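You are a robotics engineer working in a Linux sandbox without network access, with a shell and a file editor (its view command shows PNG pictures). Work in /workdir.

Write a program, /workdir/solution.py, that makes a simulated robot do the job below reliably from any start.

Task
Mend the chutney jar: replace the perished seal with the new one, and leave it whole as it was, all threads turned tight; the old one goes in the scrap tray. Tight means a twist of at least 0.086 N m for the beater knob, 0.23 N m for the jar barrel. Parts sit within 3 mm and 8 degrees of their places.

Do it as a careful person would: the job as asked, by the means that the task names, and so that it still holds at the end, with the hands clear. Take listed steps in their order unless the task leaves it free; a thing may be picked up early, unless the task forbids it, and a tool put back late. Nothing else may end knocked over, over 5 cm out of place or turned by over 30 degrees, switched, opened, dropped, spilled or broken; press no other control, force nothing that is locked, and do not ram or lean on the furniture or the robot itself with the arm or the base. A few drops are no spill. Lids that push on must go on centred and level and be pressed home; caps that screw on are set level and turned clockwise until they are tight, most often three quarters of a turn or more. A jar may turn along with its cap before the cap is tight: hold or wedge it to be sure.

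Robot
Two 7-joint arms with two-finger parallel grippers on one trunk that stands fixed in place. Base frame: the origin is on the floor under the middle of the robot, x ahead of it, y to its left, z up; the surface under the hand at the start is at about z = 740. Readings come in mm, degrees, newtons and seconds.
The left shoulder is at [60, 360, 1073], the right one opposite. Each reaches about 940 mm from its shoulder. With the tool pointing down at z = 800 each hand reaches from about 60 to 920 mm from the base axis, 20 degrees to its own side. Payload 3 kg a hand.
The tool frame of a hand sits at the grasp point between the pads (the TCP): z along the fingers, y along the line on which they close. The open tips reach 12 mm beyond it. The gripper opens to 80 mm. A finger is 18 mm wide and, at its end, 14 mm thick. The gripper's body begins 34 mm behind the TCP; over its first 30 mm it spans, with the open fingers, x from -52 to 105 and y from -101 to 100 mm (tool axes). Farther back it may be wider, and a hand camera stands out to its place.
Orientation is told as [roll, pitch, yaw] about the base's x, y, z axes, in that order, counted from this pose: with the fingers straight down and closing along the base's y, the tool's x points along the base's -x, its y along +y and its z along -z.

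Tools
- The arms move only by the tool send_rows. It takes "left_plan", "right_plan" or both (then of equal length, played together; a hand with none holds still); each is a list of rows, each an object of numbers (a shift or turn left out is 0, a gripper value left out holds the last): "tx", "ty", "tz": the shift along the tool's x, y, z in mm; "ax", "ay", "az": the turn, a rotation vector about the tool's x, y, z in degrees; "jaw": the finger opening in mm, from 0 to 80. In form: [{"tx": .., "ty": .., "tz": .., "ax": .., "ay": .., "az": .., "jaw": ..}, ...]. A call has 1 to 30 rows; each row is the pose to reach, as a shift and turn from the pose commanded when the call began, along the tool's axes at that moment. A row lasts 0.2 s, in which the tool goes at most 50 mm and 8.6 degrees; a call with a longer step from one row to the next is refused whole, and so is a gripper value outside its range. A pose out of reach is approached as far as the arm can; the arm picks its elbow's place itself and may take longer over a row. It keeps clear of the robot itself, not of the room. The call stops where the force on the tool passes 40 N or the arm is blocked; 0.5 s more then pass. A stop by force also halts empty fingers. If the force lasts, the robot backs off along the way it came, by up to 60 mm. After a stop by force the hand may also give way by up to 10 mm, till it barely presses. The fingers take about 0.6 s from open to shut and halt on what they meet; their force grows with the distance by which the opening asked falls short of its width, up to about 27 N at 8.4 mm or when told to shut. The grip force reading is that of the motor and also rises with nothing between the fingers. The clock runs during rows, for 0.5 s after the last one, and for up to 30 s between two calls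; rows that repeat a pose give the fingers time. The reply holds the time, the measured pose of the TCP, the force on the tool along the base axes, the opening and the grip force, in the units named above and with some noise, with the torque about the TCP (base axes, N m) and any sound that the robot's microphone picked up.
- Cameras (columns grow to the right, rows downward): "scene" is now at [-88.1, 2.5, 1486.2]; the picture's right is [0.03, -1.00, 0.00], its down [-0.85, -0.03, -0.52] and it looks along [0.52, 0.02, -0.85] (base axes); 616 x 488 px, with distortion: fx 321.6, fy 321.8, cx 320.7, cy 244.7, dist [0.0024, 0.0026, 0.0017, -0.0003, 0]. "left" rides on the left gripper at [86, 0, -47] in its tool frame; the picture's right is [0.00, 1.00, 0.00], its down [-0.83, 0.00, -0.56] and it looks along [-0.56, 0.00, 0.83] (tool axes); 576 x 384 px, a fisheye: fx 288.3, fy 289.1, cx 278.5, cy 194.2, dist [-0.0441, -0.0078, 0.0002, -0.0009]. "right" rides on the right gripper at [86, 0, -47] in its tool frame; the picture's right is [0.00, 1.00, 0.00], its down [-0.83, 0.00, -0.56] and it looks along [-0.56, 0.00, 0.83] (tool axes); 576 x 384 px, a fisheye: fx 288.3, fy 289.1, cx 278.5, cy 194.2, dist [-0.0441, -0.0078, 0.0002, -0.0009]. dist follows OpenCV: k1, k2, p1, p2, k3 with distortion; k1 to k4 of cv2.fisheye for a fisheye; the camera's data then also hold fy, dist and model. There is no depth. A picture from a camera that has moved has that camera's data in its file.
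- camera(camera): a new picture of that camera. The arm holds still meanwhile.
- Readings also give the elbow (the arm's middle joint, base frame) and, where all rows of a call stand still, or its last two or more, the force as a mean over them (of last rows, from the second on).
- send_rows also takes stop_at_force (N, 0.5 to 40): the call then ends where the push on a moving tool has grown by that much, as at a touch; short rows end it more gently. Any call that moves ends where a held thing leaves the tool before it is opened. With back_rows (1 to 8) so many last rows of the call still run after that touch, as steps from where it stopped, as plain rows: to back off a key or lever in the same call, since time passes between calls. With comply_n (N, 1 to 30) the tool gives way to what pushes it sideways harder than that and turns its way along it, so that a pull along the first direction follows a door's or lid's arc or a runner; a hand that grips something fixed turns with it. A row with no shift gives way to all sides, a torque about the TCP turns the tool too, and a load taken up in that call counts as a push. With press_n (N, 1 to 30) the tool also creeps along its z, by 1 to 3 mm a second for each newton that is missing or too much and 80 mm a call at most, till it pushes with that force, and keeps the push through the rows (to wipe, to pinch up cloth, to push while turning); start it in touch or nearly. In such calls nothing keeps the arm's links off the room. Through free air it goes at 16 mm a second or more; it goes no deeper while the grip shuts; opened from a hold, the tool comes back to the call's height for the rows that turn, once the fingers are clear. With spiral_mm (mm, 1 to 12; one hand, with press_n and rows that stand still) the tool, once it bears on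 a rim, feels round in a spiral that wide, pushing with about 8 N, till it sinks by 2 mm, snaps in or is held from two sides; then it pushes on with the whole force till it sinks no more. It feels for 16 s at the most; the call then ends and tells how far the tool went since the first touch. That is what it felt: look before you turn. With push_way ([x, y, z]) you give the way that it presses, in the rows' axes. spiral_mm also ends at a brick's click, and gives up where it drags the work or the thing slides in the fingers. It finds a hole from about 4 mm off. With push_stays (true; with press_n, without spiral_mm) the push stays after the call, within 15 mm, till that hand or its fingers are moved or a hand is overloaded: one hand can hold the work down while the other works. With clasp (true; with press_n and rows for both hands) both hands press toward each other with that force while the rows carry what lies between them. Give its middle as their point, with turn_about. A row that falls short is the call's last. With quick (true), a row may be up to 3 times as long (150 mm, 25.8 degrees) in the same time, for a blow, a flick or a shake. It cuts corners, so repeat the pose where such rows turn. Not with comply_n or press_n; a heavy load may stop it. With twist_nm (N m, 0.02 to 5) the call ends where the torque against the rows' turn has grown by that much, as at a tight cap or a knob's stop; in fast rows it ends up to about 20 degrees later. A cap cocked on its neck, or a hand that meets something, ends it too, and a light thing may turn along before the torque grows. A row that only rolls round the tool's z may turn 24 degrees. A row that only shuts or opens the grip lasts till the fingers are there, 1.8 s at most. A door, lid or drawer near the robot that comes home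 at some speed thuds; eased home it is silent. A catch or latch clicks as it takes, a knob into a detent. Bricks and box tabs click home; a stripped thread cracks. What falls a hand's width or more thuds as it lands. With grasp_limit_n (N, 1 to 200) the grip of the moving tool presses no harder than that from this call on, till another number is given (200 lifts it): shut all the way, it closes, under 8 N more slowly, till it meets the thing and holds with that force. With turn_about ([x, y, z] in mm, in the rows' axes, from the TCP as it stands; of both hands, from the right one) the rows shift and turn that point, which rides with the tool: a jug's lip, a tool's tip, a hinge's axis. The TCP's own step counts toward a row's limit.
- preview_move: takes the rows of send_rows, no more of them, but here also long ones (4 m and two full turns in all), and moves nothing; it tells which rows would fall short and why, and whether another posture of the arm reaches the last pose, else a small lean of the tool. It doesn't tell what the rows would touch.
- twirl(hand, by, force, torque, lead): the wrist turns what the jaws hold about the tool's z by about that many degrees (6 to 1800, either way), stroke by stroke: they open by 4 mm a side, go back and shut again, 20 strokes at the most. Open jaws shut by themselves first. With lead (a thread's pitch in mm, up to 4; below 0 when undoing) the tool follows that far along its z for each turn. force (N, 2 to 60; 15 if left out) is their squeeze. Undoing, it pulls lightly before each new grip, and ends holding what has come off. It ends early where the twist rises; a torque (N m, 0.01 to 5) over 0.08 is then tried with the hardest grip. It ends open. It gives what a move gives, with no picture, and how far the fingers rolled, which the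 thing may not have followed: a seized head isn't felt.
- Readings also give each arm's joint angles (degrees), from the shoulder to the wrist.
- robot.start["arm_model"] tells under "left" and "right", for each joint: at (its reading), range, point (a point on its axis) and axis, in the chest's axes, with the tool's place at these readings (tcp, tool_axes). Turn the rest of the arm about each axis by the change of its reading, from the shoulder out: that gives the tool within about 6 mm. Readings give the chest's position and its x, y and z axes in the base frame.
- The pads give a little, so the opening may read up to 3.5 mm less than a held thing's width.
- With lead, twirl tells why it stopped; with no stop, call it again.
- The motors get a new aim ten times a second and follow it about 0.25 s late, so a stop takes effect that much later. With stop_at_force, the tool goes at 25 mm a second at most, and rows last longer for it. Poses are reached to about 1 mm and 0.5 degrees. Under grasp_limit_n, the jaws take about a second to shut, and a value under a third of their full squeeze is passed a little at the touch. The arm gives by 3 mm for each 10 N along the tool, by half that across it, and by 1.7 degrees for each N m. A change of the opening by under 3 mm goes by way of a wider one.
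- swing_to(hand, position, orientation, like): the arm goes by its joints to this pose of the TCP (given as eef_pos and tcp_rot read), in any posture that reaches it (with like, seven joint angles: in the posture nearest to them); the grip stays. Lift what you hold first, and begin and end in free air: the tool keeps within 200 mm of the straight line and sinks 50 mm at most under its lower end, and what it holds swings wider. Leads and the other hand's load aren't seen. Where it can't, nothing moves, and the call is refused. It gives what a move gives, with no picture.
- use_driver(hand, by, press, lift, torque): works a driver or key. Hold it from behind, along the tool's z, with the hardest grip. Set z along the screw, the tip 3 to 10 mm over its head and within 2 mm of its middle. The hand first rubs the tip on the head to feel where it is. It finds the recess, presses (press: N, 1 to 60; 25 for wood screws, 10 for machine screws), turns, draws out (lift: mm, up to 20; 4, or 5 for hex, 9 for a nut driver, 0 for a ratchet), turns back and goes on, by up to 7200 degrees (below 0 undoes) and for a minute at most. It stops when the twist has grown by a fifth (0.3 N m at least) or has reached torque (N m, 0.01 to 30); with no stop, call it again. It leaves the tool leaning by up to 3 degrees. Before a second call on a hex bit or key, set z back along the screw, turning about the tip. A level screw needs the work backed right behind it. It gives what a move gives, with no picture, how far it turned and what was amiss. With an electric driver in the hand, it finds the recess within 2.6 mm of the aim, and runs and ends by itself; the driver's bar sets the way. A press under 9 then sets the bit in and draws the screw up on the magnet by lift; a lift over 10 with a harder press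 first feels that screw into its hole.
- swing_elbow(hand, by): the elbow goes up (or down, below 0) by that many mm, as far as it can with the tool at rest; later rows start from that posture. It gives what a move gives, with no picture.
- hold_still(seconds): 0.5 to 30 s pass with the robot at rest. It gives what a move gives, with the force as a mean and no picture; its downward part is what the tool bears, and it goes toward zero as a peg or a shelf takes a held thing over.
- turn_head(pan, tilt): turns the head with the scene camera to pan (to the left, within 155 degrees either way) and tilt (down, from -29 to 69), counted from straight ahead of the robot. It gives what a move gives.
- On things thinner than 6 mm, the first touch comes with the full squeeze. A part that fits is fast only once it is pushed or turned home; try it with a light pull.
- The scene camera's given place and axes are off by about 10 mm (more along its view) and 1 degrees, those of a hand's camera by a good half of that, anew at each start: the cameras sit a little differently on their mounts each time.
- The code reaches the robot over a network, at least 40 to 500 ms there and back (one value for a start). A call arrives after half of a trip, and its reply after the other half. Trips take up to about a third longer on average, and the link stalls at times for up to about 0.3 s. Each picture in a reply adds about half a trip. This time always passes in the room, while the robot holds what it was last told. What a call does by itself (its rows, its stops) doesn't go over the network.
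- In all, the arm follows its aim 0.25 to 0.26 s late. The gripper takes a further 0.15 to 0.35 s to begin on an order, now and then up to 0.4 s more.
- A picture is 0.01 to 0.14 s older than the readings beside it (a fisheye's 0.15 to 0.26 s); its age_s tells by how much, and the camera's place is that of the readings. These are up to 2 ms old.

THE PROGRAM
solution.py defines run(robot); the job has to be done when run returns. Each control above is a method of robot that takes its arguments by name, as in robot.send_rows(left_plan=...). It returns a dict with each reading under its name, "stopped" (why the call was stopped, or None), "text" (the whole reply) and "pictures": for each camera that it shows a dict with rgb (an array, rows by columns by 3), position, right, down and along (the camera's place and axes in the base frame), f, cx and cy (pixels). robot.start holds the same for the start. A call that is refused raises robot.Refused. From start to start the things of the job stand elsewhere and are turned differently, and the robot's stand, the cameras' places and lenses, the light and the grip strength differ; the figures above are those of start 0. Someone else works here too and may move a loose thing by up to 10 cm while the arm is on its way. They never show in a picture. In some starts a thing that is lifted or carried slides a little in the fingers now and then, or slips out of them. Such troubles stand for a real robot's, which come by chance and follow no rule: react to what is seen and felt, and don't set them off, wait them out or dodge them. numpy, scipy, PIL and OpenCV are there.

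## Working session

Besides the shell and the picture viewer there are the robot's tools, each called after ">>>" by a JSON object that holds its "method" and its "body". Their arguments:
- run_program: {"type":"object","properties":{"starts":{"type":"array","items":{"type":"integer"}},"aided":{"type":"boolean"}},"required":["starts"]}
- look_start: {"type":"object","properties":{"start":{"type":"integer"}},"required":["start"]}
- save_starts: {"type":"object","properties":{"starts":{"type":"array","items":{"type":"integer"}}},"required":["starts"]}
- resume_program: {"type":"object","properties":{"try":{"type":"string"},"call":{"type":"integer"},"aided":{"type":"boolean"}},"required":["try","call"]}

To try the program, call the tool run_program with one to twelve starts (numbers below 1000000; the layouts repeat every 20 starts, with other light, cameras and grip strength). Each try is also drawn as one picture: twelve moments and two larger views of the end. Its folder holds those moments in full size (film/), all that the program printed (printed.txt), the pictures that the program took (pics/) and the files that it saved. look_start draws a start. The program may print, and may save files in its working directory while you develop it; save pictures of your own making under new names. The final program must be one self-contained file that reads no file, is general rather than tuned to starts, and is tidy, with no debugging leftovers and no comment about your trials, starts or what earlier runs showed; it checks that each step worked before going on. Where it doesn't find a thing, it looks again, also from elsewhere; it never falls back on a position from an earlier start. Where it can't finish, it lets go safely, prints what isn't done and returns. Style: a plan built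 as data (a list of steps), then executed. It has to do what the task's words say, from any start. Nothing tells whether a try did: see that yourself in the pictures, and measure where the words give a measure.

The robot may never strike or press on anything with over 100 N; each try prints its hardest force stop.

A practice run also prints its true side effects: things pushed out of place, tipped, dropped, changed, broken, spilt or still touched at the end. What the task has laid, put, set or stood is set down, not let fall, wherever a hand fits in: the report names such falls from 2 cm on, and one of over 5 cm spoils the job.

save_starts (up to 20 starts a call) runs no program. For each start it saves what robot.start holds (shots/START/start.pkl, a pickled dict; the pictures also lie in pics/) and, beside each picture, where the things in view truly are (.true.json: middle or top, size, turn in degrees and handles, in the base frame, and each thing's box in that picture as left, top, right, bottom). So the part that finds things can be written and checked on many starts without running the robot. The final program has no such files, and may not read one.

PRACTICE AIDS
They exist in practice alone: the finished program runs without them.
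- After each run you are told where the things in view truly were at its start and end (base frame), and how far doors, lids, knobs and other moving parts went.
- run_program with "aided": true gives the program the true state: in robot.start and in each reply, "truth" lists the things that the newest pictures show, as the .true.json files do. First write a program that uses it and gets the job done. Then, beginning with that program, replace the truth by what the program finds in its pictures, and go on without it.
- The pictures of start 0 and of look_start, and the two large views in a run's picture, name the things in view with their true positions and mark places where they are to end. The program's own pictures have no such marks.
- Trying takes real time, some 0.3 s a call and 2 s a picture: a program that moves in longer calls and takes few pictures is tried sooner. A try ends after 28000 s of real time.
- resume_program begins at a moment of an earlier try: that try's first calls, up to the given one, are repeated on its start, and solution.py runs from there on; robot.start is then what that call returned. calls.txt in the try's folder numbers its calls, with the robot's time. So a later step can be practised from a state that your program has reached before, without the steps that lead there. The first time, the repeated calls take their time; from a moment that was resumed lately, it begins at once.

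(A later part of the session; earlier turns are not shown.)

View /workdir/runs/018_start6/film.png

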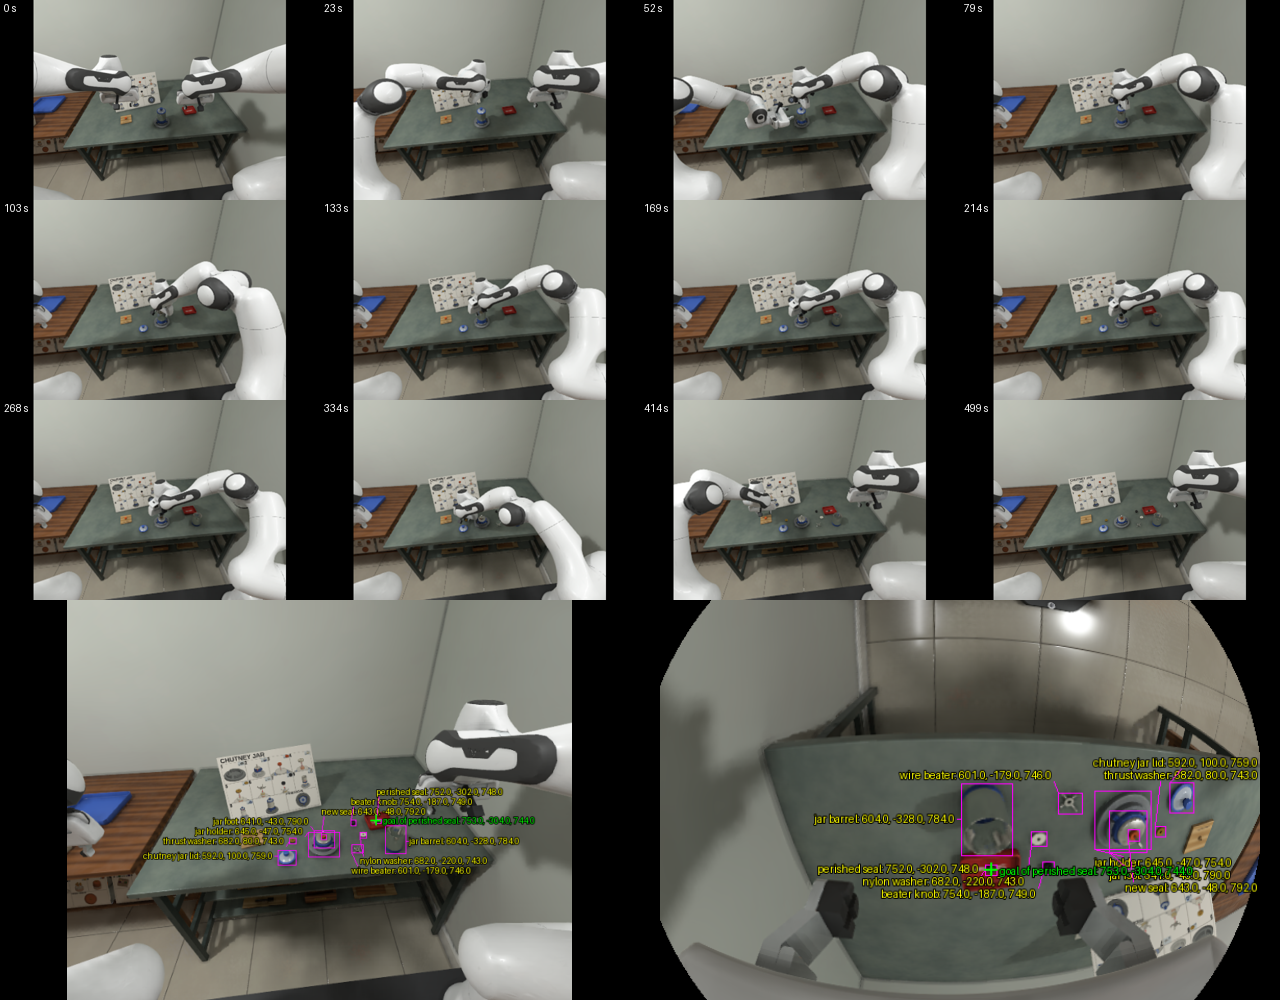

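```bash
cd /workdir; wc -l dev/sol.py; sed -n 1,330p dev/sol.py
```

```text
941 dev/sol.py
"""Mend the chutney jar: take it apart, change the seal and build it up again.

Lengths are in mm, angles in degrees, forces in N and twists in N m, all in the base frame.
The job itself is PLAN, at the end of this file.
"""
import re
from collections import namedtuple

import cv2
import numpy as np
from scipy import ndimage
from scipy.optimize import least_squares, minimize
from scipy.spatial.transform import Rotation

# ---------------------------------------------------------------- the things

TABLE = 740.0
TRAY_FLOOR, TRAY_RIM = 744.0, 762.0
SPARE_SEAT = 756.0      # underside of the new seal on its peg
FOOT_RING = 778.4
REACH = 775.0           # from the shoulder, with the fingers pointing down
FINGER_TIP = 12.0       # beyond the grasp point
STROKE = 250.0          # of the wrist

# An arc that shows in pictures of a round thing.  Its ends are counted from the side that faces
# the camera; the sign tells whether the colour channel rises (+1) or falls (-1) outward.
Edge = namedtuple("Edge", "radius height first last channel sign")
CHANNELS = {"blue": (-0.5, -0.5, 1), "warm": (1, 0, -1), "red": (1, -1, 0), "light": (0.33, 0.33, 0.33)}


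def washer(radius, height, far, near):
    return Edge(radius, height, 90, 270, *far), Edge(radius, 0, -80, 80, *near), Edge(3.27, height, 0, 350, "light", 1)


LID_RING = Edge(29.1, 12.4, -135, 135, "blue", 1)
LID_SHAPE = LID_RING, Edge(35.2, 10.1, -135, 135, "blue", -1)
BARREL_SHAPE = Edge(34.0, 88, 0, 355, "light", -1), Edge(32.3, 88, 0, 355, "light", 1)
NEAR_RIM_SHAPE = Edge(34.0, 88, -95, 95, "light", -1), Edge(32.3, 88, -95, 95, "light", 1)
KNOB_SHAPE = (Edge(10.1, 16.2, 90, 270, "light", 1), Edge(8.3, 0.5, -45, 45, "light", 1),
              Edge(11, 7.2, 55, 90, "light", 1), Edge(11, 7.2, -90, -55, "light", 1))
BEATER_SHAPE = Edge(8.7, 8, 0, 355, "light", -1), Edge(3.27, 8, 0, 350, "light", 1)
BRASS_SHAPE = washer(11.2, 6, ("warm", -1), ("warm", -1))
NYLON_SHAPE = Edge(13.3, 6, 0, 355, "light", -1), Edge(3.27, 6, 0, 350, "light", 1)
NEW_SHAPE = washer(9.5, 9, ("red", -1), ("red", -1))
OLD_SHAPE = washer(9.5, 9, ("warm", -1), ("light", 1))
SCRAPPED_SHAPE = washer(9.5, 9, ("red", 1), ("red", 1))
FOOT_SHAPE = (Edge(30.0, 1.6, -75, 75, "blue", 1),
              Edge(29.7, 8, 85, 125, "blue", 1), Edge(29.7, 8, -125, -85, "blue", 1),
              Edge(35.5, -1, 60, 115, "blue", -1), Edge(35.5, -1, -115, -60, "blue", -1))

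# lead: mm a turn; strokes: to come off; snug: the twist that ends the running down;
# tight: the twist aimed for, in steps of creep degrees; enough: the least that is accepted.
Thread = namedtuple("Thread", "lead strokes snug tight creep enough")

# Heights of the underside: seat in the whole jar, rest when only set on, rim when it has missed its way in.
# grip: height of the grasp point over the underside; width: the opening that a good hold reads;
# tint: the logarithms of red over green and of green over blue, relative to the table.
Part = namedtuple("Part", "name seat rest rim height radius grip width shape tint thread", defaults=[None, None])
GREY = 0.1, 0.0
LID = Part("lid", 859, 860.5, 866, 39, 35, 33, 20.8, LID_SHAPE)
BARREL = Part("barrel", 778, 784, 788, 88, 34, 72, 67.2, BARREL_SHAPE, None, Thread(4, 3, 0.17, 0.38, 2, 0.30))
KNOB = Part("knob", 817, 822.8, 827, 18, 11, 19, 21.8, KNOB_SHAPE, GREY, Thread(1, 10, 0.09, 0.14, 4, 0.12))
BEATER = Part("beater", 809, 809, 827, 12, 20, 13, 21.3, BEATER_SHAPE, GREY)
BRASS = Part("thrust washer", 803, 803, 827, 6, 12, 13, 22.3, BRASS_SHAPE, (0.31, 0.93))
NYLON = Part("nylon washer", 797, 797, 827, 6, 14, 13, 26.5, NYLON_SHAPE, GREY)
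OLD = Part("perished seal", 788, 788, 827, 9, 10, 13, 18.7, OLD_SHAPE, GREY)
NEW = Part("new seal", 788, 788, 827, 9, 10, 13, 18.7, NEW_SHAPE, (0.81, 0.62))


class Trouble(Exception):
    """A step did not work out."""


def require(condition, complaint):
    if not condition:
        raise Trouble(complaint)


def apart(a, b):
    return np.linalg.norm(np.asarray(a)[..., :2] - np.asarray(b)[..., :2], axis=-1)


def heading(angle):
    return np.stack([np.cos(np.radians(angle)), np.sin(np.radians(angle))], -1)


def square(centre, span, step):
    ticks = np.arange(-span, span + step / 2, step)
    return np.stack(np.meshgrid(ticks, ticks, indexing="ij"), -1) + np.asarray(centre)[:2]


def at_height(xy, z):
    xy = np.asarray(xy)[..., :2]
    return np.concatenate([xy, np.full(xy.shape[:-1] + (1,), float(z))], -1)


# ---------------------------------------------------------------- seeing

class View:
    """A picture, in colours relative to the table around a place; mount corrects the camera's pose."""

    def __init__(self, picture, around, mount=np.zeros(6)):
        self.picture, self.mount, self.gradients = picture, mount, {}
        self.axes = np.array([picture["right"], picture["down"], picture["along"]], float)
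        self.rgb = picture["rgb"].astype(np.float32)
        table = self.flat(square(around, 150, 10), TABLE)
        self.rgb /= np.median(table[table.max(-1) > 8], 0)

    @property
    def eye(self):
        return self.picture["position"] + self.mount[:3] @ self.axes

    def pixel(self, place):
        return np.linalg.norm(self.eye - place) / self.picture["f"]

    def local(self, points, mount):
        turn = Rotation.from_rotvec(mount[3:], degrees=True).as_matrix()
        return ((points - self.picture["position"]) @ self.axes.T - mount[:3]) @ turn

    def project(self, points):
        x, y, z = np.moveaxis(self.local(points, self.mount), -1, 0)
        lens, k = self.picture, self.picture["dist"]
        if lens.get("model") == "fisheye":
            off = np.hypot(x, y) + 1e-9
            angle = np.arctan2(off, z)
            scale = angle * np.polyval([*k[3::-1], 1], angle ** 2) / off
            u, v, seen = x * scale, y * scale, angle < 1.0
        else:
            x, y = x / np.maximum(z, 1), y / np.maximum(z, 1)
            off = x * x + y * y
            scale = np.polyval([k[4], k[1], k[0], 1], off)
            u = x * scale + 2 * k[2] * x * y + k[3] * (off + 2 * x * x)
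            v = y * scale + 2 * k[3] * x * y + k[2] * (off + 2 * y * y)
            seen = off < 3
        pixels = np.stack([lens["f"] * u + lens["cx"], lens["fy"] * v + lens["cy"]], -1)
        return np.where(seen[..., None], pixels, -99)

    def flat(self, grid, z):
        """The colours at a level grid of points."""
        return cv2.remap(self.rgb, self.project(at_height(grid, z)).astype(np.float32), None, cv2.INTER_LINEAR)

    def tones(self, grid, z):
        """The logarithms of red, green and blue there."""
        return np.moveaxis(np.log((self.flat(grid, z) + 0.06) / 1.06), -1, 0)

    def slopes(self, channel, blur):
        if (channel, blur) not in self.gradients:
            plane = cv2.GaussianBlur(self.rgb @ np.float32(CHANNELS[channel]), (0, 0), blur)
            shade = cv2.GaussianBlur(self.rgb.mean(-1), (0, 0), 12).clip(0.3, 1.5)
            self.gradients[channel, blur] = [g * 2.5 * np.hypot(blur, 1) / shade for g in np.gradient(plane)]
        return self.gradients[channel, blur]

    def votes(self, edge, centres, blur, spacing, soft):
        """How well the picture follows an edge, point by point, for each of the centres."""
        angles = np.linspace(edge.first, edge.last, max(3, int((edge.last - edge.first) / spacing)))
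        angles = angles + np.degrees(np.arctan2(*(self.eye - centres).T[1::-1]))[:, None]
        pixels = self.project(centres[:, None] + at_height(edge.radius * heading(angles), edge.height))
        along = np.gradient(pixels, axis=1)
        along /= np.linalg.norm(along, axis=-1, keepdims=True) + 1e-9
        down, right = (ndimage.map_coordinates(g, pixels.T[::-1], order=1).T for g in self.slopes(edge.channel, blur))
        return edge.sign * (down * along[..., 0] - right * along[..., 1]) / (np.hypot(down, right) + soft)

    def match(self, shape, centres, blur=0.8, spacing=6, soft=0.15):
        return np.hstack([self.votes(edge, centres, blur, spacing, soft) for edge in shape]).mean(1)

    def refine(self, shape, place, free=2):
        """The best fit nearby and its score; with free=3 the height is fitted too."""
        def shifted(shift):
            return (place + np.r_[shift, np.zeros(3 - free)])[None]

        simplex = np.vstack([np.zeros(free), np.eye(free) * self.pixel(place)])
        fit = minimize(lambda shift: -self.match(shape, shifted(shift), spacing=3, soft=0.5)[0], simplex[0],
                       method="Nelder-Mead", options=dict(initial_simplex=simplex, xatol=0.02, fatol=1e-4))
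        return shifted(fit.x)[0], self.match(shape, shifted(fit.x))[0]

    def tinted(self, place, height, tint):
        r, g, b = np.median(self.tones(place[:2] + 6.2 * heading([range(0, 360, 15)]), place[2] + height), (1, 2))
        return apart((r - g, g - b), tint) < 0.35

    def search(self, shape, guess, span, tint=None):
        """The best fit at the height of the guess, and its score."""
        centres = at_height(square(guess, span, 2 * self.pixel(guess)), guess[2])
        score = self.match(shape, centres.reshape(-1, 3), blur=1.5, spacing=20).reshape(centres.shape[:2])
        peaks = score == ndimage.maximum_filter(score, 9)
        best = centres[peaks][np.argsort(-score[peaks])[:1 + span // 20]]
        hits = [self.refine(shape, place) for place in best if tint is None or self.tinted(place, shape[0].height, tint)]
        return max(hits, key=lambda hit: hit[1], default=(guess, 0))


MAP_STEP = 4
MAP = square((620, 0), 620, MAP_STEP)[60:-60]


def map_table(view):
    """From the scene camera: masks of the bare table and of the upright leaflet."""
    tones = ndimage.gaussian_filter(view.tones(MAP, TABLE), (0, 1, 1))
    light = tones.mean(0)
    tint = np.linalg.norm(tones - light, axis=0)
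    slope = np.sqrt(sum(g ** 2 for g in np.gradient(tones, axis=(1, 2))).mean(0))
    plain = ndimage.binary_opening((slope < 0.035) & (tint < 0.1) & (light > -0.9) & (light < 0.5), iterations=2)
    patches, count = ndimage.label(plain)
    require(count, "the table is not in view")
    middle = plain & (abs(MAP[..., 0] - 640) < 160) & (abs(MAP[..., 1]) < 450)
    table = ndimage.binary_closing(patches == np.bincount(patches[middle], minlength=1).argmax(), iterations=2)
    white = (light > 0.4) & (tint < 0.25) & (MAP[..., 0] > 550) & (abs(MAP[..., 1]) < 540)
    return table, ndimage.binary_opening(ndimage.binary_closing(white, iterations=3), iterations=13)


def map_things(view, table):
    """From the scene camera: the rough places of the jar, the tray and the spares board, None where unseen."""
    def blue(z, radius=0, angles=(0,)):
        rings = [view.tones(MAP + radius * heading(angle), z) for angle in angles]
        return np.mean([(b - (r + g) / 2).clip(0, 0.5) / 0.5 for r, g, b in rings], 0)

    def peak(score, least):
        score = ndimage.gaussian_filter(score * inside, 1)
        return MAP.reshape(-1, 2)[score.argmax()] if score.max() > least else None

    outline = cv2.convexHull(np.argwhere(table)[:, ::-1].astype(np.int32))
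    inside = cv2.fillConvexPoly(np.zeros(table.shape, np.uint8), outline, 1)
    around = range(0, 360, 30)
    jar = (blue(890) + 2 * blue(869, 32, around) + blue(778, 35, (140, 160, 180, 200, 220))) / 4 - blue(869, 55, around)
    r, g, b = view.tones(MAP, 754)
    red = (r - g > 0.7) & (g - b < 0.2)
    tan = (r - g > 0.15) & (g - b > 0.2) & (g > -0.2)
    return peak(jar, 0.35), *(peak(ndimage.gaussian_filter(mask * 1.0, 8), 0.3) for mask in (red, tan))


def spot_tray(view, guess, span):
    """The middle of the red tray, and how well its size fits."""
    grid = square(guess, span + 90, 2)
    r, g, b = view.tones(grid, TRAY_RIM)
    patches, count = ndimage.label(ndimage.binary_closing((r - g > 0.6) & (g - b < 0.3), iterations=2))
    if not count:
        return guess, 0
    middle, sides, _ = cv2.minAreaRect(grid[patches == 1 + np.bincount(patches.ravel())[1:].argmax()].astype(np.float32))
    return at_height(middle, guess[2]), 1 - abs(np.sort(sides) - (90, 110)).max() / 50


def beater_angle(view, place):
    """The direction of the beater's four arms, from 0 to 90."""
    rays = place[:2] + np.arange(11, 19, 0.5)[:, None, None] * heading(np.arange(360))
    light = ndimage.gaussian_filter1d(view.tones(rays, place[2] + 4).mean(0), 2, mode="wrap")
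    across = abs(np.roll(light, 1, 1) - np.roll(light, -1, 1)).mean(0)
    return np.log(ndimage.gaussian_filter1d(across, 8, mode="wrap") + 1e-4).reshape(4, 90).sum(0).argmax()


def sight_lid(view, guess, span):
    """The lid as an uncalibrated camera sees it: the distance is searched too."""
    ray = (guess - view.eye) / (guess - view.eye)[2]
    return max((view.search(LID_SHAPE, guess + ray * rise, span) for rise in range(-28, 29, 4)), key=lambda hit: hit[1])


def fit_mount(views, lid):
    """How a hand camera sits, from views of the lid on the jar.  Gives the mount, the lid's place and the misfit."""
    def misfit(x):
        terms = [x[:6] / (5, 5, 12, 0.8, 0.8, 0.8)]
        for view, seen in zip(views, rings):
            error = view.local(at_height(x[6:], LID.seat) + up, x[:6]) - seen
            ray, far = seen / np.linalg.norm(seen), np.linalg.norm(seen) / 130
            terms += [(error - (error @ ray) * ray) / (0.1 * far), [(error @ ray) / (0.5 * far ** 2)]]
        return np.concatenate(terms)

    up = np.array([0, 0, LID_RING.height])
    places, mount = [sight_lid(view, lid, 35)[0] for view in views], np.zeros(6)
    for _ in range(2):
        rings = [view.local(view.refine([LID_RING], place, 3)[0] + up, mount) for view, place in zip(views, places)]
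        fit = least_squares(misfit, np.r_[mount, lid[:2]])
        mount, lid = fit.x[:6], at_height(fit.x[6:], LID.seat)
        places = [lid] * len(views)
        for view in views:
            view.mount = mount
    return mount, lid, fit.cost


# ---------------------------------------------------------------- moving

UPRIGHT = [0, 0, 0, 120, 0, 60, 0]          # joint angles with the elbow up
SIDEWAYS = [-15, 55, 42, 110, 105, 45, 10]  # the left arm's, with the fingers level


def tool_axes(pose):
    return Rotation.from_euler("xyz", pose[3:], degrees=True).as_matrix() * [-1, 1, -1]


def opening(part):
    return min(80, 2 * part.radius + 14) if part is not LID else 44


class Arm:
    """One arm.  Poses are x, y, z, roll, pitch, yaw; rows count from the commanded one, which aim tracks."""

    def __init__(self, robot, hand, home):
        self.robot, self.hand, self.reply = robot, hand, robot.start
        self.side = 1 if hand == "left" else -1
        self.shoulder = np.array([60.0, 360.0 * self.side])
        self.home = np.array([*home, 1080.0, 0, 0, 0])
        self.mount, self.holds, self.lost = np.zeros(6), None, None
        self.off_centre = 0.0   # of the hold, across the line on which the fingers close
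        self.aim = np.r_[self.read("eef_pos"), self.read("tcp_rot")]

    def read(self, name):
        return np.array(self.reply[f"{self.hand}_{name}"], float)

    @property
    def pose(self):
        pose = np.r_[self.read("eef_pos"), self.read("tcp_rot")]
        pose[5] += 360 * round((self.aim[5] - pose[5]) / 360)
        return pose

    @property
    def width(self):
        return float(self.read("gripper_width"))

    @property
    def sideways(self):
        return abs(self.aim[4]) > 20

    @property
    def mid_yaw(self):
        """The yaw at which the last joint is in the middle of its range."""
        return self.aim[5] - self.side * (45 + self.read("joint angles")[6])

    def span(self, xy):
        return apart(xy, self.shoulder)

    def reaches(self, xy):
        return self.span(xy) <= REACH

    def within_reach(self, xy):
```

```bash
cd /workdir; sed -n 330,660p dev/sol.py
```

```text
    def within_reach(self, xy):
        return self.shoulder + (xy[:2] - self.shoulder) * min(1, REACH / self.span(xy))

    def line(self, goal, count, hold=0, jaw=None, **options):
        """Move straight to a pose in so many rows; tells whether it got there."""
        start = self.aim
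        poses = [start + (goal - start) * min(i / count, 1) for i in range(1, count + hold + 1)]
        for first in range(0, len(poses), 30):
            chunk, axes, rows = poses[first:first + 30], tool_axes(self.aim), []
            for pose in chunk:
                turn = Rotation.from_matrix(axes.T @ tool_axes(pose)).as_rotvec(degrees=True)
                row = dict(zip(("tx", "ty", "tz", "ax", "ay", "az"), map(float, [*(pose - self.aim)[:3] @ axes, *turn])))
                rows.append(row if jaw is None else {**row, "jaw": float(jaw)})
            self.reply = self.robot.send_rows(**{f"{self.hand}_plan": rows}, **options)
            self.aim, stopped = chunk[-1], self.reply["stopped"] or ""
            short = bool(stopped) or "out of reach" in self.reply["text"]
            if row := re.search(r"row (\d+)", stopped):
                self.aim = chunk[min(int(row[1]), len(chunk)) - 1]
            if "row's line" in stopped:
                way = (goal - start) / (np.linalg.norm(goal - start) + 1e-9)
                self.aim = start + way * (way @ (self.pose - start))
            elif short:
                self.aim = self.pose
            if self.holds and self.width < self.holds.width / 2:
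                self.lost, self.holds = self.holds, None
                raise Trouble(f"the {self.lost.name} slipped out of the {self.hand} hand")
            if short:
                return False
        return True

    def go(self, xy=None, z=None, yaw=None, step=40, turn=24, **options):
        """Move by so many mm and degrees a row at most; a yaw also points the fingers straight down."""
        goal = self.aim.copy()
        if xy is not None:
            goal[:2] = xy[:2]
        if z is not None:
            goal[2] = z
        if yaw is not None:
            goal[3:] = 0, 0, yaw
        way, angle = np.linalg.norm((goal - self.aim).reshape(2, 3), axis=1)
        count = int(np.ceil(max(1, way / step, angle / (turn if angle > 30 else min(turn, 8)))))
        if angle > 8 * count:
            options["quick"] = True
        return self.line(goal, count, **options) or abs(self.pose - goal).max() < 1.5

    def move(self, *where, **options):
        if not self.go(*where, **options):
            raise Trouble(f"the {self.hand} hand did not get through: {self.reply['stopped'] or 'out of reach'}")

    def settle(self, xy, z, **options):
        """Ease into a place, then take out what the readings show to be off."""
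        goal = np.r_[xy[:2], z, 0, 0, self.aim[5]]
        if abs(goal - self.aim).max() > 0.1:
            self.move(xy, z, goal[5], step=4, **options)
        for _ in range(3):
            miss = self.pose - goal
            if abs(miss / (1, 1, 2, 1.5, 1.5, 4)).max() < 0.45:
                break
            self.aim = goal + 0.7 * miss
            self.line(goal, 1, hold=1)

    def touch(self, lowest, force=2.5, step=1):
        """Lower the hand until something bears it; gives the height reached."""
        self.go(z=lowest, step=step, stop_at_force=force)
        return self.pose[2]

    def jaw(self, width):
        if width:
            self.holds = None
        self.line(self.aim, 1, jaw=width)
        return self.width

    def borne(self):
        """The weight that hangs on the hand."""
        self.line(self.aim, 5)
        return -self.read("mean force")[2]

    def swing(self, pose, like):
        self.reply = self.robot.swing_to(hand=self.hand, position=pose[:3].tolist(), orientation=pose[3:].tolist(), like=like)
        self.aim = pose.copy()
        if self.reply["stopped"]:
            self.aim = self.pose
            raise Trouble(f"the {self.hand} arm did not get through: {self.reply['stopped']}")

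    def withdraw(self):
        if abs(self.aim - self.home).max() < 5:
            return
        if self.sideways:
            self.go(self.aim[:3] - 80 * tool_axes(self.aim)[:, 2], self.aim[2] + 10, step=20)
            self.go(z=self.aim[2] + 70)
        elif self.aim[2] < 980:
            self.go(z=980)
        self.swing(self.home, UPRIGHT)

    def look(self):
        return View(self.robot.camera(camera=self.hand)["pictures"][self.hand], self.aim, self.mount)


# ---------------------------------------------------------------- the job

class Job:
    """What is known of the bench, and the steps of the plan.  A step that failed can be run again."""

    def __init__(self, robot):
        self.robot = robot
        self.left, self.right = Arm(robot, "left", (380, 560)), Arm(robot, "right", (430, -380))
        self.arms = [self.right, self.left]     # the first does the work at the jar
        self.table = self.leaflet = self.jar = self.tray = self.board = self.beater_yaw = None
        self.loose = {}                         # the parts that lie about, with the middles of their undersides
        self.on_jar = {part: part.seat for part in (LID, BARREL, KNOB, BEATER, BRASS, NYLON, OLD)}
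        self.shunned = []                       # places on the table that a hand did not get to
        self.setbacks = 0                       # in the present step

    # ---- getting about

    def use(self, arm):
        for other in self.arms:
            if other is not arm:
                other.withdraw()
        return arm

    def level(self, arm):
        """The height at which the hand and its load pass over everything."""
        top = max([835] + [part.rest + part.height for part in self.on_jar if part in (LID, BARREL)])
        return top + 12 + (arm.holds.grip if arm.holds else FINGER_TIP)

    def travel(self, arm, xy, yaw):
        if apart(arm.aim, xy) > 12 or abs(arm.aim[5] - yaw) > 15:
            if arm.aim[2] < self.level(arm) - 1:
                arm.move(z=self.level(arm), step=25)
            arm.move(xy, min(arm.aim[2], 940), yaw, step=25 if arm.holds else 40)

    def obstacles(self, but):
        """Upright cylinders: middle, radius and top."""
        things = [(self.jar, 64, 768), (self.jar, 25, 835), (self.tray, 60, TRAY_RIM), (self.board, 55, 762)]
        things += [(self.jar, 35, self.on_jar[BARREL] + BARREL.height)] if BARREL in self.on_jar else []
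        things += [(place, part.radius, place[2] + part.height) for part, place in self.loose.items() if part is not but]
        return things + [(point, 10, 1000) for point in MAP[self.leaflet & ~ndimage.binary_erosion(self.leaflet)][::3]]

    def free_yaw(self, arm, part, place, yaws=None):
        """A yaw at which the fingers and the gripper's body clear what stands around a place."""
        def room(yaw):
            gaps = [15]
            for middle, radius, top in self.obstacles(part):
                x, y = heading([yaw, yaw + 90]) @ (middle[:2] - place[:2])
                if top > z + 28:
                    gaps.append(np.hypot(max(abs(x + 26.5) - 78.5, 0), max(abs(y) - 101, 0)) - radius)
                elif top > z - FINGER_TIP and apart(middle, place) > radius:
                    gaps.append(np.hypot(max(abs(x) - 9, 0), max(abs(y) - opening(part) / 2 - 18, 0)) - radius)
            return min(gaps)

        z = place[2] + part.grip
        yaws = yaws or [-arm.side * angle for angle in (0, 30, -25, 60, 90, 120, 150)]
        return max(np.roll(yaws, -2 * (self.setbacks // 2)), key=room)

    def free_spot(self, part, arms):
        """A place on the bare table for a part, near the jar and with room for the hand."""
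        def gap(mask):
            return ndimage.distance_transform_edt(~mask) * MAP_STEP if mask.any() else np.full(mask.shape, 999.0)

        tall = part is BARREL
        wants = [(gap(~self.table), part.radius + 20, part.radius + 45), (gap(self.leaflet), 120, 170),
                 (gap(~ndimage.binary_fill_holes(self.table)), part.radius + 30, 100),
                 (apart(MAP, self.jar), 120 + part.radius, 280 if tall else 0)]
        wants += [(apart(MAP, place), 90 + part.radius, 180 if tall else 0) for place in (self.tray, self.board)]
        wants += [(apart(MAP, place), 70, 0) for place in self.shunned]
        for other, place in self.loose.items():
            least = 120 if BARREL in (part, other) else 35 + part.radius + other.radius
            wants.append((apart(MAP, place), least, 200 if BARREL in (part, other) else least + 20))
        for arm in arms:
            idle = self.left if arm is self.right else self.right
            wants += [(REACH - arm.span(MAP), 10, 75), (arm.span(MAP), 330, 400), (apart(MAP, idle.home), 260, 320)]
        cost = apart(MAP, self.jar) + sum(np.where(room < least, 1e6, 0) + 3 * (wanted - room).clip(0)
                                          for room, least, wanted in wants)
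        cost += 3 * (abs(MAP[..., 1]) - 350).clip(0)
        require(cost.min() < 1e6, f"there is no room for the {part.name}")
        return at_height(MAP.reshape(-1, 2)[cost.argmin()], TABLE)

    # ---- finding things

    def find(self, arm, name, spot, guess, height, yaw_at):
        """Look from over a thing until it is seen to stay put; gives its place and the last view.

        spot(view, guess, span) gives a place or None.  A place beyond this arm's reach is given at once.
        """
        for _ in range(8):
            self.travel(arm, arm.within_reach(guess), yaw_at(guess))
            arm.move(arm.within_reach(guess), height, step=15, hold=2)
            view = arm.look()
            place = spot(view, guess, 8)
            if place is None:
                place = spot(view, guess, 100)
            if place is None:
                place = self.look_around(arm, name, spot, guess)
            elif apart(place, guess) < 2.5 or arm.span(place) > REACH + 25:
                return place, view
            guess = place
        raise Trouble(f"the {name} does not stay put")

    def look_around(self, arm, name, spot, guess):
        """Search from higher up and from several sides."""
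        for shift, yaw in ((0, 0), (0, 90), (0, 160), *((120 * heading(angle), 0) for angle in (90, 180, 270, 0))):
            xy = arm.within_reach(guess[:2] + shift)
            if self.leaflet.any() and apart(MAP[self.leaflet], xy).min() < 110:
                continue
            arm.move(z=max(self.level(arm), 890))
            if arm.go(xy, yaw=-arm.side * yaw, hold=2, jaw=None if arm.holds else 80):
                place = spot(arm.look(), at_height(xy, guess[2]), 130)
                if place is not None:
                    return place
        raise Trouble(f"the {name} is nowhere to be seen")

    @staticmethod
    def spotter(shape, least, tint=None):
        def spot(view, guess, span):
            place, score = view.search(shape, guess, span, tint)
            return place if score > least else None
        return spot

    def find_jar(self, arm, yaw=0):
        """Measure the jar's axis on what is uppermost; gives the view."""
        if LID in self.on_jar:
            shape, base, height = LID_SHAPE, self.on_jar[LID], 935
        elif BARREL in self.on_jar:
            shape, base, height = NEAR_RIM_SHAPE if arm.holds else BARREL_SHAPE, self.on_jar[BARREL], 925
        else:
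            shape, base, height = FOOT_SHAPE, FOOT_RING, self.level(arm) + (50 if arm.holds is BARREL else 5)
        place, view = self.find(arm, "jar", self.spotter(shape, 0.42), at_height(self.jar, base), height, lambda _: yaw)
        self.jar = place[:2]
        return view

    def find_part(self, arm, part):
        place = self.loose[part]
        spot = self.spotter(SCRAPPED_SHAPE, 0.5) if place[2] == TRAY_FLOOR else self.spotter(part.shape, 0.6, part.tint)
        self.loose[part], view = self.find(arm, part.name, spot, place, place[2] + part.height + 55,
                                           lambda at: self.free_yaw(arm, part, at))
        return view

    def find_tray(self, arm):
        def spot(view, guess, span):
            place, score = spot_tray(view, guess, span)
            if score > 0.7:
                return guess if apart(place, guess) < 5 else place

        self.tray, _ = self.find(arm, "scrap tray", spot, self.tray, 875, lambda _: 0)

    # ---- handling parts

    def grasp(self, arm, part, place, yaw=None):
        """Close on a part whose underside is at a place; tells whether the fingers are on it."""
        self.travel(arm, place, arm.aim[5] if yaw is None else yaw)
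        if abs(arm.width - opening(part)) > 3:
            arm.jaw(opening(part))
        if apart(arm.aim, place) > 3 or yaw is not None:
            arm.move(place, yaw=yaw)
        arm.settle(place, place[2] + part.grip, stop_at_force=5)
        arm.jaw(0)
        arm.off_centre = (arm.pose[:2] - place[:2]) @ heading(arm.aim[5])
        return abs(arm.width - part.width) < 2

    def grasp_on_jar(self, arm, part, yaw=None):
        return self.grasp(arm, part, at_height(self.jar, self.on_jar[part]), self.beater_yaw if part is BEATER else yaw)

    def raise_off_jar(self, arm, part):
        arm.holds = part
        del self.on_jar[part]
        arm.move(z=max(arm.aim[2] + 4, part.rim + part.grip + 4), step=4, stop_at_force=8)

    def set_down(self, arm, place):
        part = arm.holds
        self.travel(arm, place, self.free_yaw(arm, part, place))
        arm.move(place, place[2] + part.grip + 12, step=15)
        low = place[2] + part.grip - 6
        if arm.touch(low) > low + 8:
            arm.touch(low)
        require(arm.pose[2] > low + 1, f"nothing bears the {part.name}")
        self.loose[part] = at_height(arm.pose, place[2])
        arm.jaw(opening(part))
        arm.move(z=place[2] + part.height + 30, step=15)

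    def park(self, arm, users=()):
        self.shunned.append(self.free_spot(arm.holds, {arm, *users}))
        self.set_down(arm, self.shunned[-1])
        self.shunned.pop()

    def fetch(self, part, goal, users):
        """Pick a loose part up, if need be handing it over by way of the table; gives the arm that holds it."""
        users = [arm for arm in users if arm.reaches(goal)] or [min(users, key=lambda arm: arm.span(goal))]
        for _ in range(5):
            nearest = min(self.arms, key=lambda arm: arm.span(self.loose[part]))
            arm = self.use(next((arm for arm in users if arm.reaches(self.loose[part])), nearest))
            view, place = self.find_part(arm, part), self.loose[part]
            if not arm.reaches(place) and arm is not min(self.arms, key=lambda arm: arm.span(place)):
                continue
            yaw = self.free_yaw(arm, part, place, self.between_arms(arm, view, place)) if part is BEATER else None
            require(self.grasp(arm, part, place, yaw), f"the fingers missed the {part.name}")
            arm.holds = part
            del self.loose[part]
            arm.move(z=arm.aim[2] + 12, step=4, stop_at_force=8)
            if arm in users:
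                return arm
            self.park(arm, users[:1])
        raise Trouble(f"the {part.name} is out of reach")

    @staticmethod
    def between_arms(arm, view, place):
        """The yaws that put the fingers between the beater's arms."""
        yaw = (arm.side * (beater_angle(view, place) + 45) + 60) % 90 - 60
        return [arm.side * yaw, arm.side * (yaw - 90)]

    def offer(self, arm, part):
        """Feel a held part into its place on the jar, trying around the axis where it lands on the rim."""
        around = [radius * heading(angle + 30 * (radius > 1)) for radius in (0.9, 1.8) for angle in (0, 180, 60, 240, 120, 300)]
        above, inside = part.rim + part.grip + 2.5, part.rim + part.grip - 2.4
        centre = self.jar + arm.off_centre * heading(arm.aim[5])
        arm.move(centre, above + 12, step=6, stop_at_force=4)
        for shift in [0, *around]:
            arm.settle(centre + shift, above, stop_at_force=3)
            if arm.touch(inside - 2, step=0.7) < inside:
                return
            arm.move(z=above, step=2)
        raise Trouble(f"the {part.name} does not go into its place")

    def bring(self, part):
        """Set a loose part on the jar and keep hold of it; gives the arm."""
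        arm = self.fetch(part, self.jar, self.arms if part is NEW else self.arms[:1])
        self.find_jar(arm, self.beater_yaw if part is BEATER else 0)
        self.offer(arm, part)
        rest = part.rest + part.grip
        if arm.pose[2] > rest + 7:
            arm.touch(rest + 3, force=8, step=3)
```

```bash
cd /workdir; sed -n 660,1000p dev/sol.py
```

```text
            arm.touch(rest + 3, force=8, step=3)
        if arm.touch(rest - 5) > rest + 1.5:
            arm.touch(rest - 5, force=6)
        require(abs(arm.pose[2] - rest) < 2.2, f"the {part.name} stops {arm.pose[2] - rest:.0f} mm off its place")
        arm.holds, self.on_jar[part] = None, min(part.rest, arm.pose[2] - part.grip) if part.thread else part.rest
        return arm

    def take_hold(self, part):
        """Get hold of a part on the jar, bringing it there if need be; gives the arm."""
        if part not in self.on_jar:
            return self.bring(part)
        arm = self.use(self.arms[0])
        view = self.find_jar(arm)
        if part is BEATER:
            self.beater_yaw = self.between_arms(arm, view, at_height(self.jar, part.seat))[0]
        require(self.grasp_on_jar(arm, part), f"the fingers missed the {part.name}")
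        return arm

    def release(self, arm, part):
        arm.jaw(opening(part))
        arm.move(z=self.level(arm), step=15)

    def regrip(self, arm, part, yaw):
        arm.jaw(opening(part))
        arm.move(self.jar, self.on_jar[part] + part.grip, yaw)
        arm.settle(self.jar, arm.aim[2])
        require(abs(arm.jaw(0) - part.width) < 2.5, f"the fingers missed the {part.name}")

    @staticmethod
    def tighten(arm, thread):
        """Turn on in small steps until the twist stands; gives the highest mean of three steps."""
        twists, best = [0, 0], 0
        while len(twists) < 16 and best < thread.tight and abs(arm.aim[5] - arm.mid_yaw) < 150:
            arm.go(yaw=arm.aim[5] - thread.creep)
            twists.append(arm.read("wrist_torque")[2])
            best = max(best, np.mean(twists[-3:]))
            if len(twists) > 7 and best < thread.snug / 2 or twists[-1] > 1.5 * thread.tight:
                return max(best, twists[-1])
        return best

    def top_of(self, arm, part):
        """Feel how high the top of a part on the jar is."""
        top = part.seat + part.height + FINGER_TIP
        arm.move(self.jar + (part is BARREL) * 33 * heading(arm.aim[5] + 90), top + 12, jaw=0, step=8, hold=2)
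        felt = arm.touch(top - 4) - FINGER_TIP
        arm.move(z=self.level(arm), step=15)
        return felt

    # ---- the steps

    def survey(self):
        """Map the bench with the scene camera."""
        self.clear_off()
        for pan in (None, 0, 20, -20):
            if pan is not None:
                self.robot.turn_head(pan=pan, tilt=48)
            view = View(self.robot.camera(camera="scene")["pictures"]["scene"], (640, 0))
            self.table, self.leaflet = map_table(view)
            jar, tray, board = map_things(view, self.table)
            if all(place is not None for place in (jar, tray, board)):
                break
        else:
            raise Trouble("the jar, the tray and the spares board are not all in view")
        self.jar, self.tray, self.board = jar, at_height(tray, TRAY_FLOOR), board
        if self.right.span(jar) > max(750, self.left.span(jar)):
            self.arms = [self.left, self.right]

    def calibrate(self):
        """Learn from the lid how each hand's camera sits, and by how much the map is off."""
        lid = at_height(self.jar, LID.seat)
        for arm in self.arms[::-1]:
            arm.mount = np.zeros(6)
            for yaw in (0, 60, -40):
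                self.use(arm).move(arm.within_reach(lid), 1000, -arm.side * yaw, jaw=80, hold=3)
                seen, score = sight_lid(arm.look(), lid, 60 if yaw == 0 else 120)
                if score > 0.5:
                    break
            require(score > 0.5, "the jar is nowhere to be seen")
            lid, views = at_height(seen, LID.seat), []
            for z, yaw in ((1000, 0), (925, 50), (925, -40), (925, -130)):
                arm.move(arm.within_reach(lid), z, arm.side * yaw, step=20, hold=3)
                views.append(arm.look())
            arm.mount, lid, misfit = fit_mount(views, lid)
            require(misfit < 60, f"the {arm.hand} camera's views of the lid disagree")
        shift = (lid[:2] - self.jar).clip(-40, 40)
        self.jar, self.board, self.tray[:2] = lid[:2], self.board + shift, self.tray[:2] + shift
        self.table, self.leaflet = (ndimage.shift(mask, shift / MAP_STEP, order=0) for mask in (self.table, self.leaflet))
        self.loose[NEW] = at_height(self.board, SPARE_SEAT)

    def pull_off(self, part):
        """Pull the lid off while the other hand holds the barrel from the side."""
        if part in self.loose:
            return
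        arm, helper = self.arms
        self.find_jar(self.use(arm))
        way = self.jar - helper.shoulder
        bearing = -helper.side * min(abs(np.degrees(np.arctan2(way[1], way[0]))) + 32, 70 if helper is self.left else 85)
        hold = np.r_[self.jar, 811, 0, 82, bearing + 180]
        back = np.r_[-tool_axes(hold)[:, 2], 0, 0, 0]
        arm.move(yaw=bearing + 180 * helper.side, jaw=opening(part))
        helper.jaw(80)
        helper.swing(hold + 100 * back + (0, 0, 70, 0, 0, 0), SIDEWAYS)
        for distance, step in ((80, 30), (10, 5)):
            helper.move(hold + distance * back, (hold + distance * back)[2], step=step, stop_at_force=8)
        require(abs(helper.jaw(0) - BARREL.width) < 4, "the fingers missed the barrel")
        require(self.grasp_on_jar(arm, part), "the fingers missed the lid")
        arm.move(z=arm.aim[2] + 12, step=2)
        require(abs(arm.width - part.width) < 2 and arm.borne() < 2, "the lid did not come off")
        self.raise_off_jar(arm, part)
        arm.move(z=self.level(arm) + 5, step=10)
        helper.jaw(80)
        helper.withdraw()
        self.park(arm)

    def unscrew(self, part):
        """Undo a thread until only the part's own weight hangs on the hand, and park the part."""
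        if part in self.loose:
            return
        arm, thread = self.use(self.arms[0]), part.thread
        self.find_jar(arm)
        first = arm.mid_yaw - STROKE / 2
        require(self.grasp_on_jar(arm, part, first), f"the fingers missed the {part.name}")
        for _ in range(2 * thread.strokes):
            height = min(self.on_jar[part] + thread.lead * STROKE / 360, part.rest + 1)
            arm.move(yaw=first + 8)
            arm.move(z=height + part.grip, yaw=first + STROKE)
            self.on_jar[part] = height
            if height > part.rest + 0.5:
                arm.move(z=height + part.grip + 4, step=2)
                if arm.borne() < (2.3 if part is BARREL else 1):
                    self.raise_off_jar(arm, part)
                    return self.park(arm)
                arm.move(z=height + part.grip, step=2)
            self.regrip(arm, part, first)
        raise Trouble(f"the {part.name} does not come off its thread")

    def lift_off(self, part):
        """Draw a part off the spindle and park it."""
        if part not in self.loose:
            arm = self.take_hold(part)
            self.raise_off_jar(arm, part)
            self.park(arm)

    def scrap(self, part):
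        """Lay the perished seal in the scrap tray and see that it lies there."""
        if part in self.on_jar:
            arm = self.take_hold(part)
            self.raise_off_jar(arm, part)
            if not arm.reaches(self.tray):
                self.park(arm, self.arms)
        if part in self.loose:
            arm = self.fetch(part, self.tray, self.arms)
        self.find_tray(arm)
        self.set_down(arm, self.tray)
        self.find_part(arm, part)

    def slide_on(self, part):
        """Put a part on the spindle; it is felt to lie at its height."""
        if part not in self.on_jar:
            self.release(self.bring(part), part)

    def screw_on(self, part):
        """Run a part down its thread, tighten it and feel that its top is at its height."""
        arm, thread = self.take_hold(part), part.thread
        first, advance = arm.mid_yaw + STROKE / 2, thread.lead * STROKE / 360
        for _ in range(2 * thread.strokes):
            self.regrip(arm, part, first)
            gentle = self.on_jar[part] - 2 * advance < part.seat
            arm.go(z=arm.aim[2] - advance - 0.3, yaw=first - STROKE, turn=12 if gentle else 24, twist_nm=thread.snug)
            self.on_jar[part] = max(part.seat, self.on_jar[part] - advance * (first - arm.aim[5]) / STROKE)
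            if arm.reply["stopped"] and self.tighten(arm, thread) > thread.enough:
                self.release(arm, part)
                self.on_jar[part] = self.top_of(arm, part) - part.height
                if abs(self.on_jar[part] - part.seat) < 2:
                    self.on_jar[part] = part.seat
                    return
                break
        else:
            self.release(arm, part)
        self.unscrew(part)
        raise Trouble(f"the {part.name} did not get tight on its seat")

    def press_on(self, part):
        """Press the lid home and see that it sits level at its height."""
        arm = self.take_hold(part)
        arm.touch(part.seat + part.grip - 9, force=18)
        self.release(arm, part)
        arm.move(self.jar, 935, hold=3)
        place, score = arm.look().refine(LID_SHAPE, at_height(self.jar, part.seat), 3)
        require(score > 0.6 and abs(place[2] - part.seat) < 1.2 and apart(place, self.jar) < 2.5, "the lid is not home")

    def clear_off(self):
        for arm in self.arms:
            arm.withdraw()

    # ---- troubles

    def recover(self):
        """Empty the hands and learn where a part went that slipped out of one."""
        for arm in self.arms:
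            if arm.holds:
                arm.move(z=max(arm.aim[2], self.level(arm)), step=8)
            else:
                arm.jaw(80 if arm.sideways or arm.width > 60 else max(arm.width, 44))
        for arm in self.arms:
            if arm.sideways:
                arm.withdraw()
        for arm in self.arms:
            if arm.holds:
                self.park(arm)
            if arm.lost:
                self.look_for(arm, arm.lost)
                arm.lost = None

    def look_for(self, arm, part):
        fell_from = self.loose.setdefault(part, at_height(arm.pose, TABLE))
        if apart(fell_from, self.jar) < 10:
            self.find_jar(arm)
            if self.grasp(arm, part, at_height(self.jar, part.rest), self.beater_yaw if part is BEATER else None):
                self.on_jar[part] = part.rest
                del self.loose[part]
                return self.release(arm, part)
            self.release(arm, part)
        self.find_part(arm, part)

    def give_up(self):
        """Set down whatever is still held, and take the hands away."""
        for arm in self.arms:
            if arm.holds:
                arm.touch(TABLE + arm.holds.grip - 6, step=3)
            arm.jaw(80)
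        self.clear_off()


PLAN = [
    (Job.survey,),
    (Job.calibrate,),
    (Job.pull_off, LID),
    (Job.unscrew, BARREL),
    (Job.unscrew, KNOB),
    (Job.lift_off, BEATER),
    (Job.lift_off, BRASS),
    (Job.lift_off, NYLON),
    (Job.scrap, OLD),
    (Job.slide_on, NEW),
    (Job.slide_on, NYLON),
    (Job.slide_on, BRASS),
    (Job.slide_on, BEATER),
    (Job.screw_on, KNOB),
    (Job.screw_on, BARREL),
    (Job.press_on, LID),
    (Job.clear_off,),
]
ATTEMPTS = 7


def describe(step):
    return " ".join([step[0].__name__.replace("_", " "), *(f"the {part.name}" for part in step[1:])])


def perform(job, action, *arguments):
    """Run a step, after a setback anew and with empty hands; tells whether it worked."""
    for job.setbacks in range(ATTEMPTS):
        try:
            if job.setbacks and action is not Job.give_up:
                job.recover()
            action(job, *arguments)
            return True
        except (Trouble, job.robot.Refused) as trouble:
            print(f"  {trouble}")
    return False


def run(robot):
    job = Job(robot)
    for index, step in enumerate(PLAN):
        print(describe(step))
        if not perform(job, *step):
            perform(job, Job.give_up)
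            print("Not done:", ", ".join(map(describe, PLAN[index:])))
            return
    print("The jar is mended.")
```

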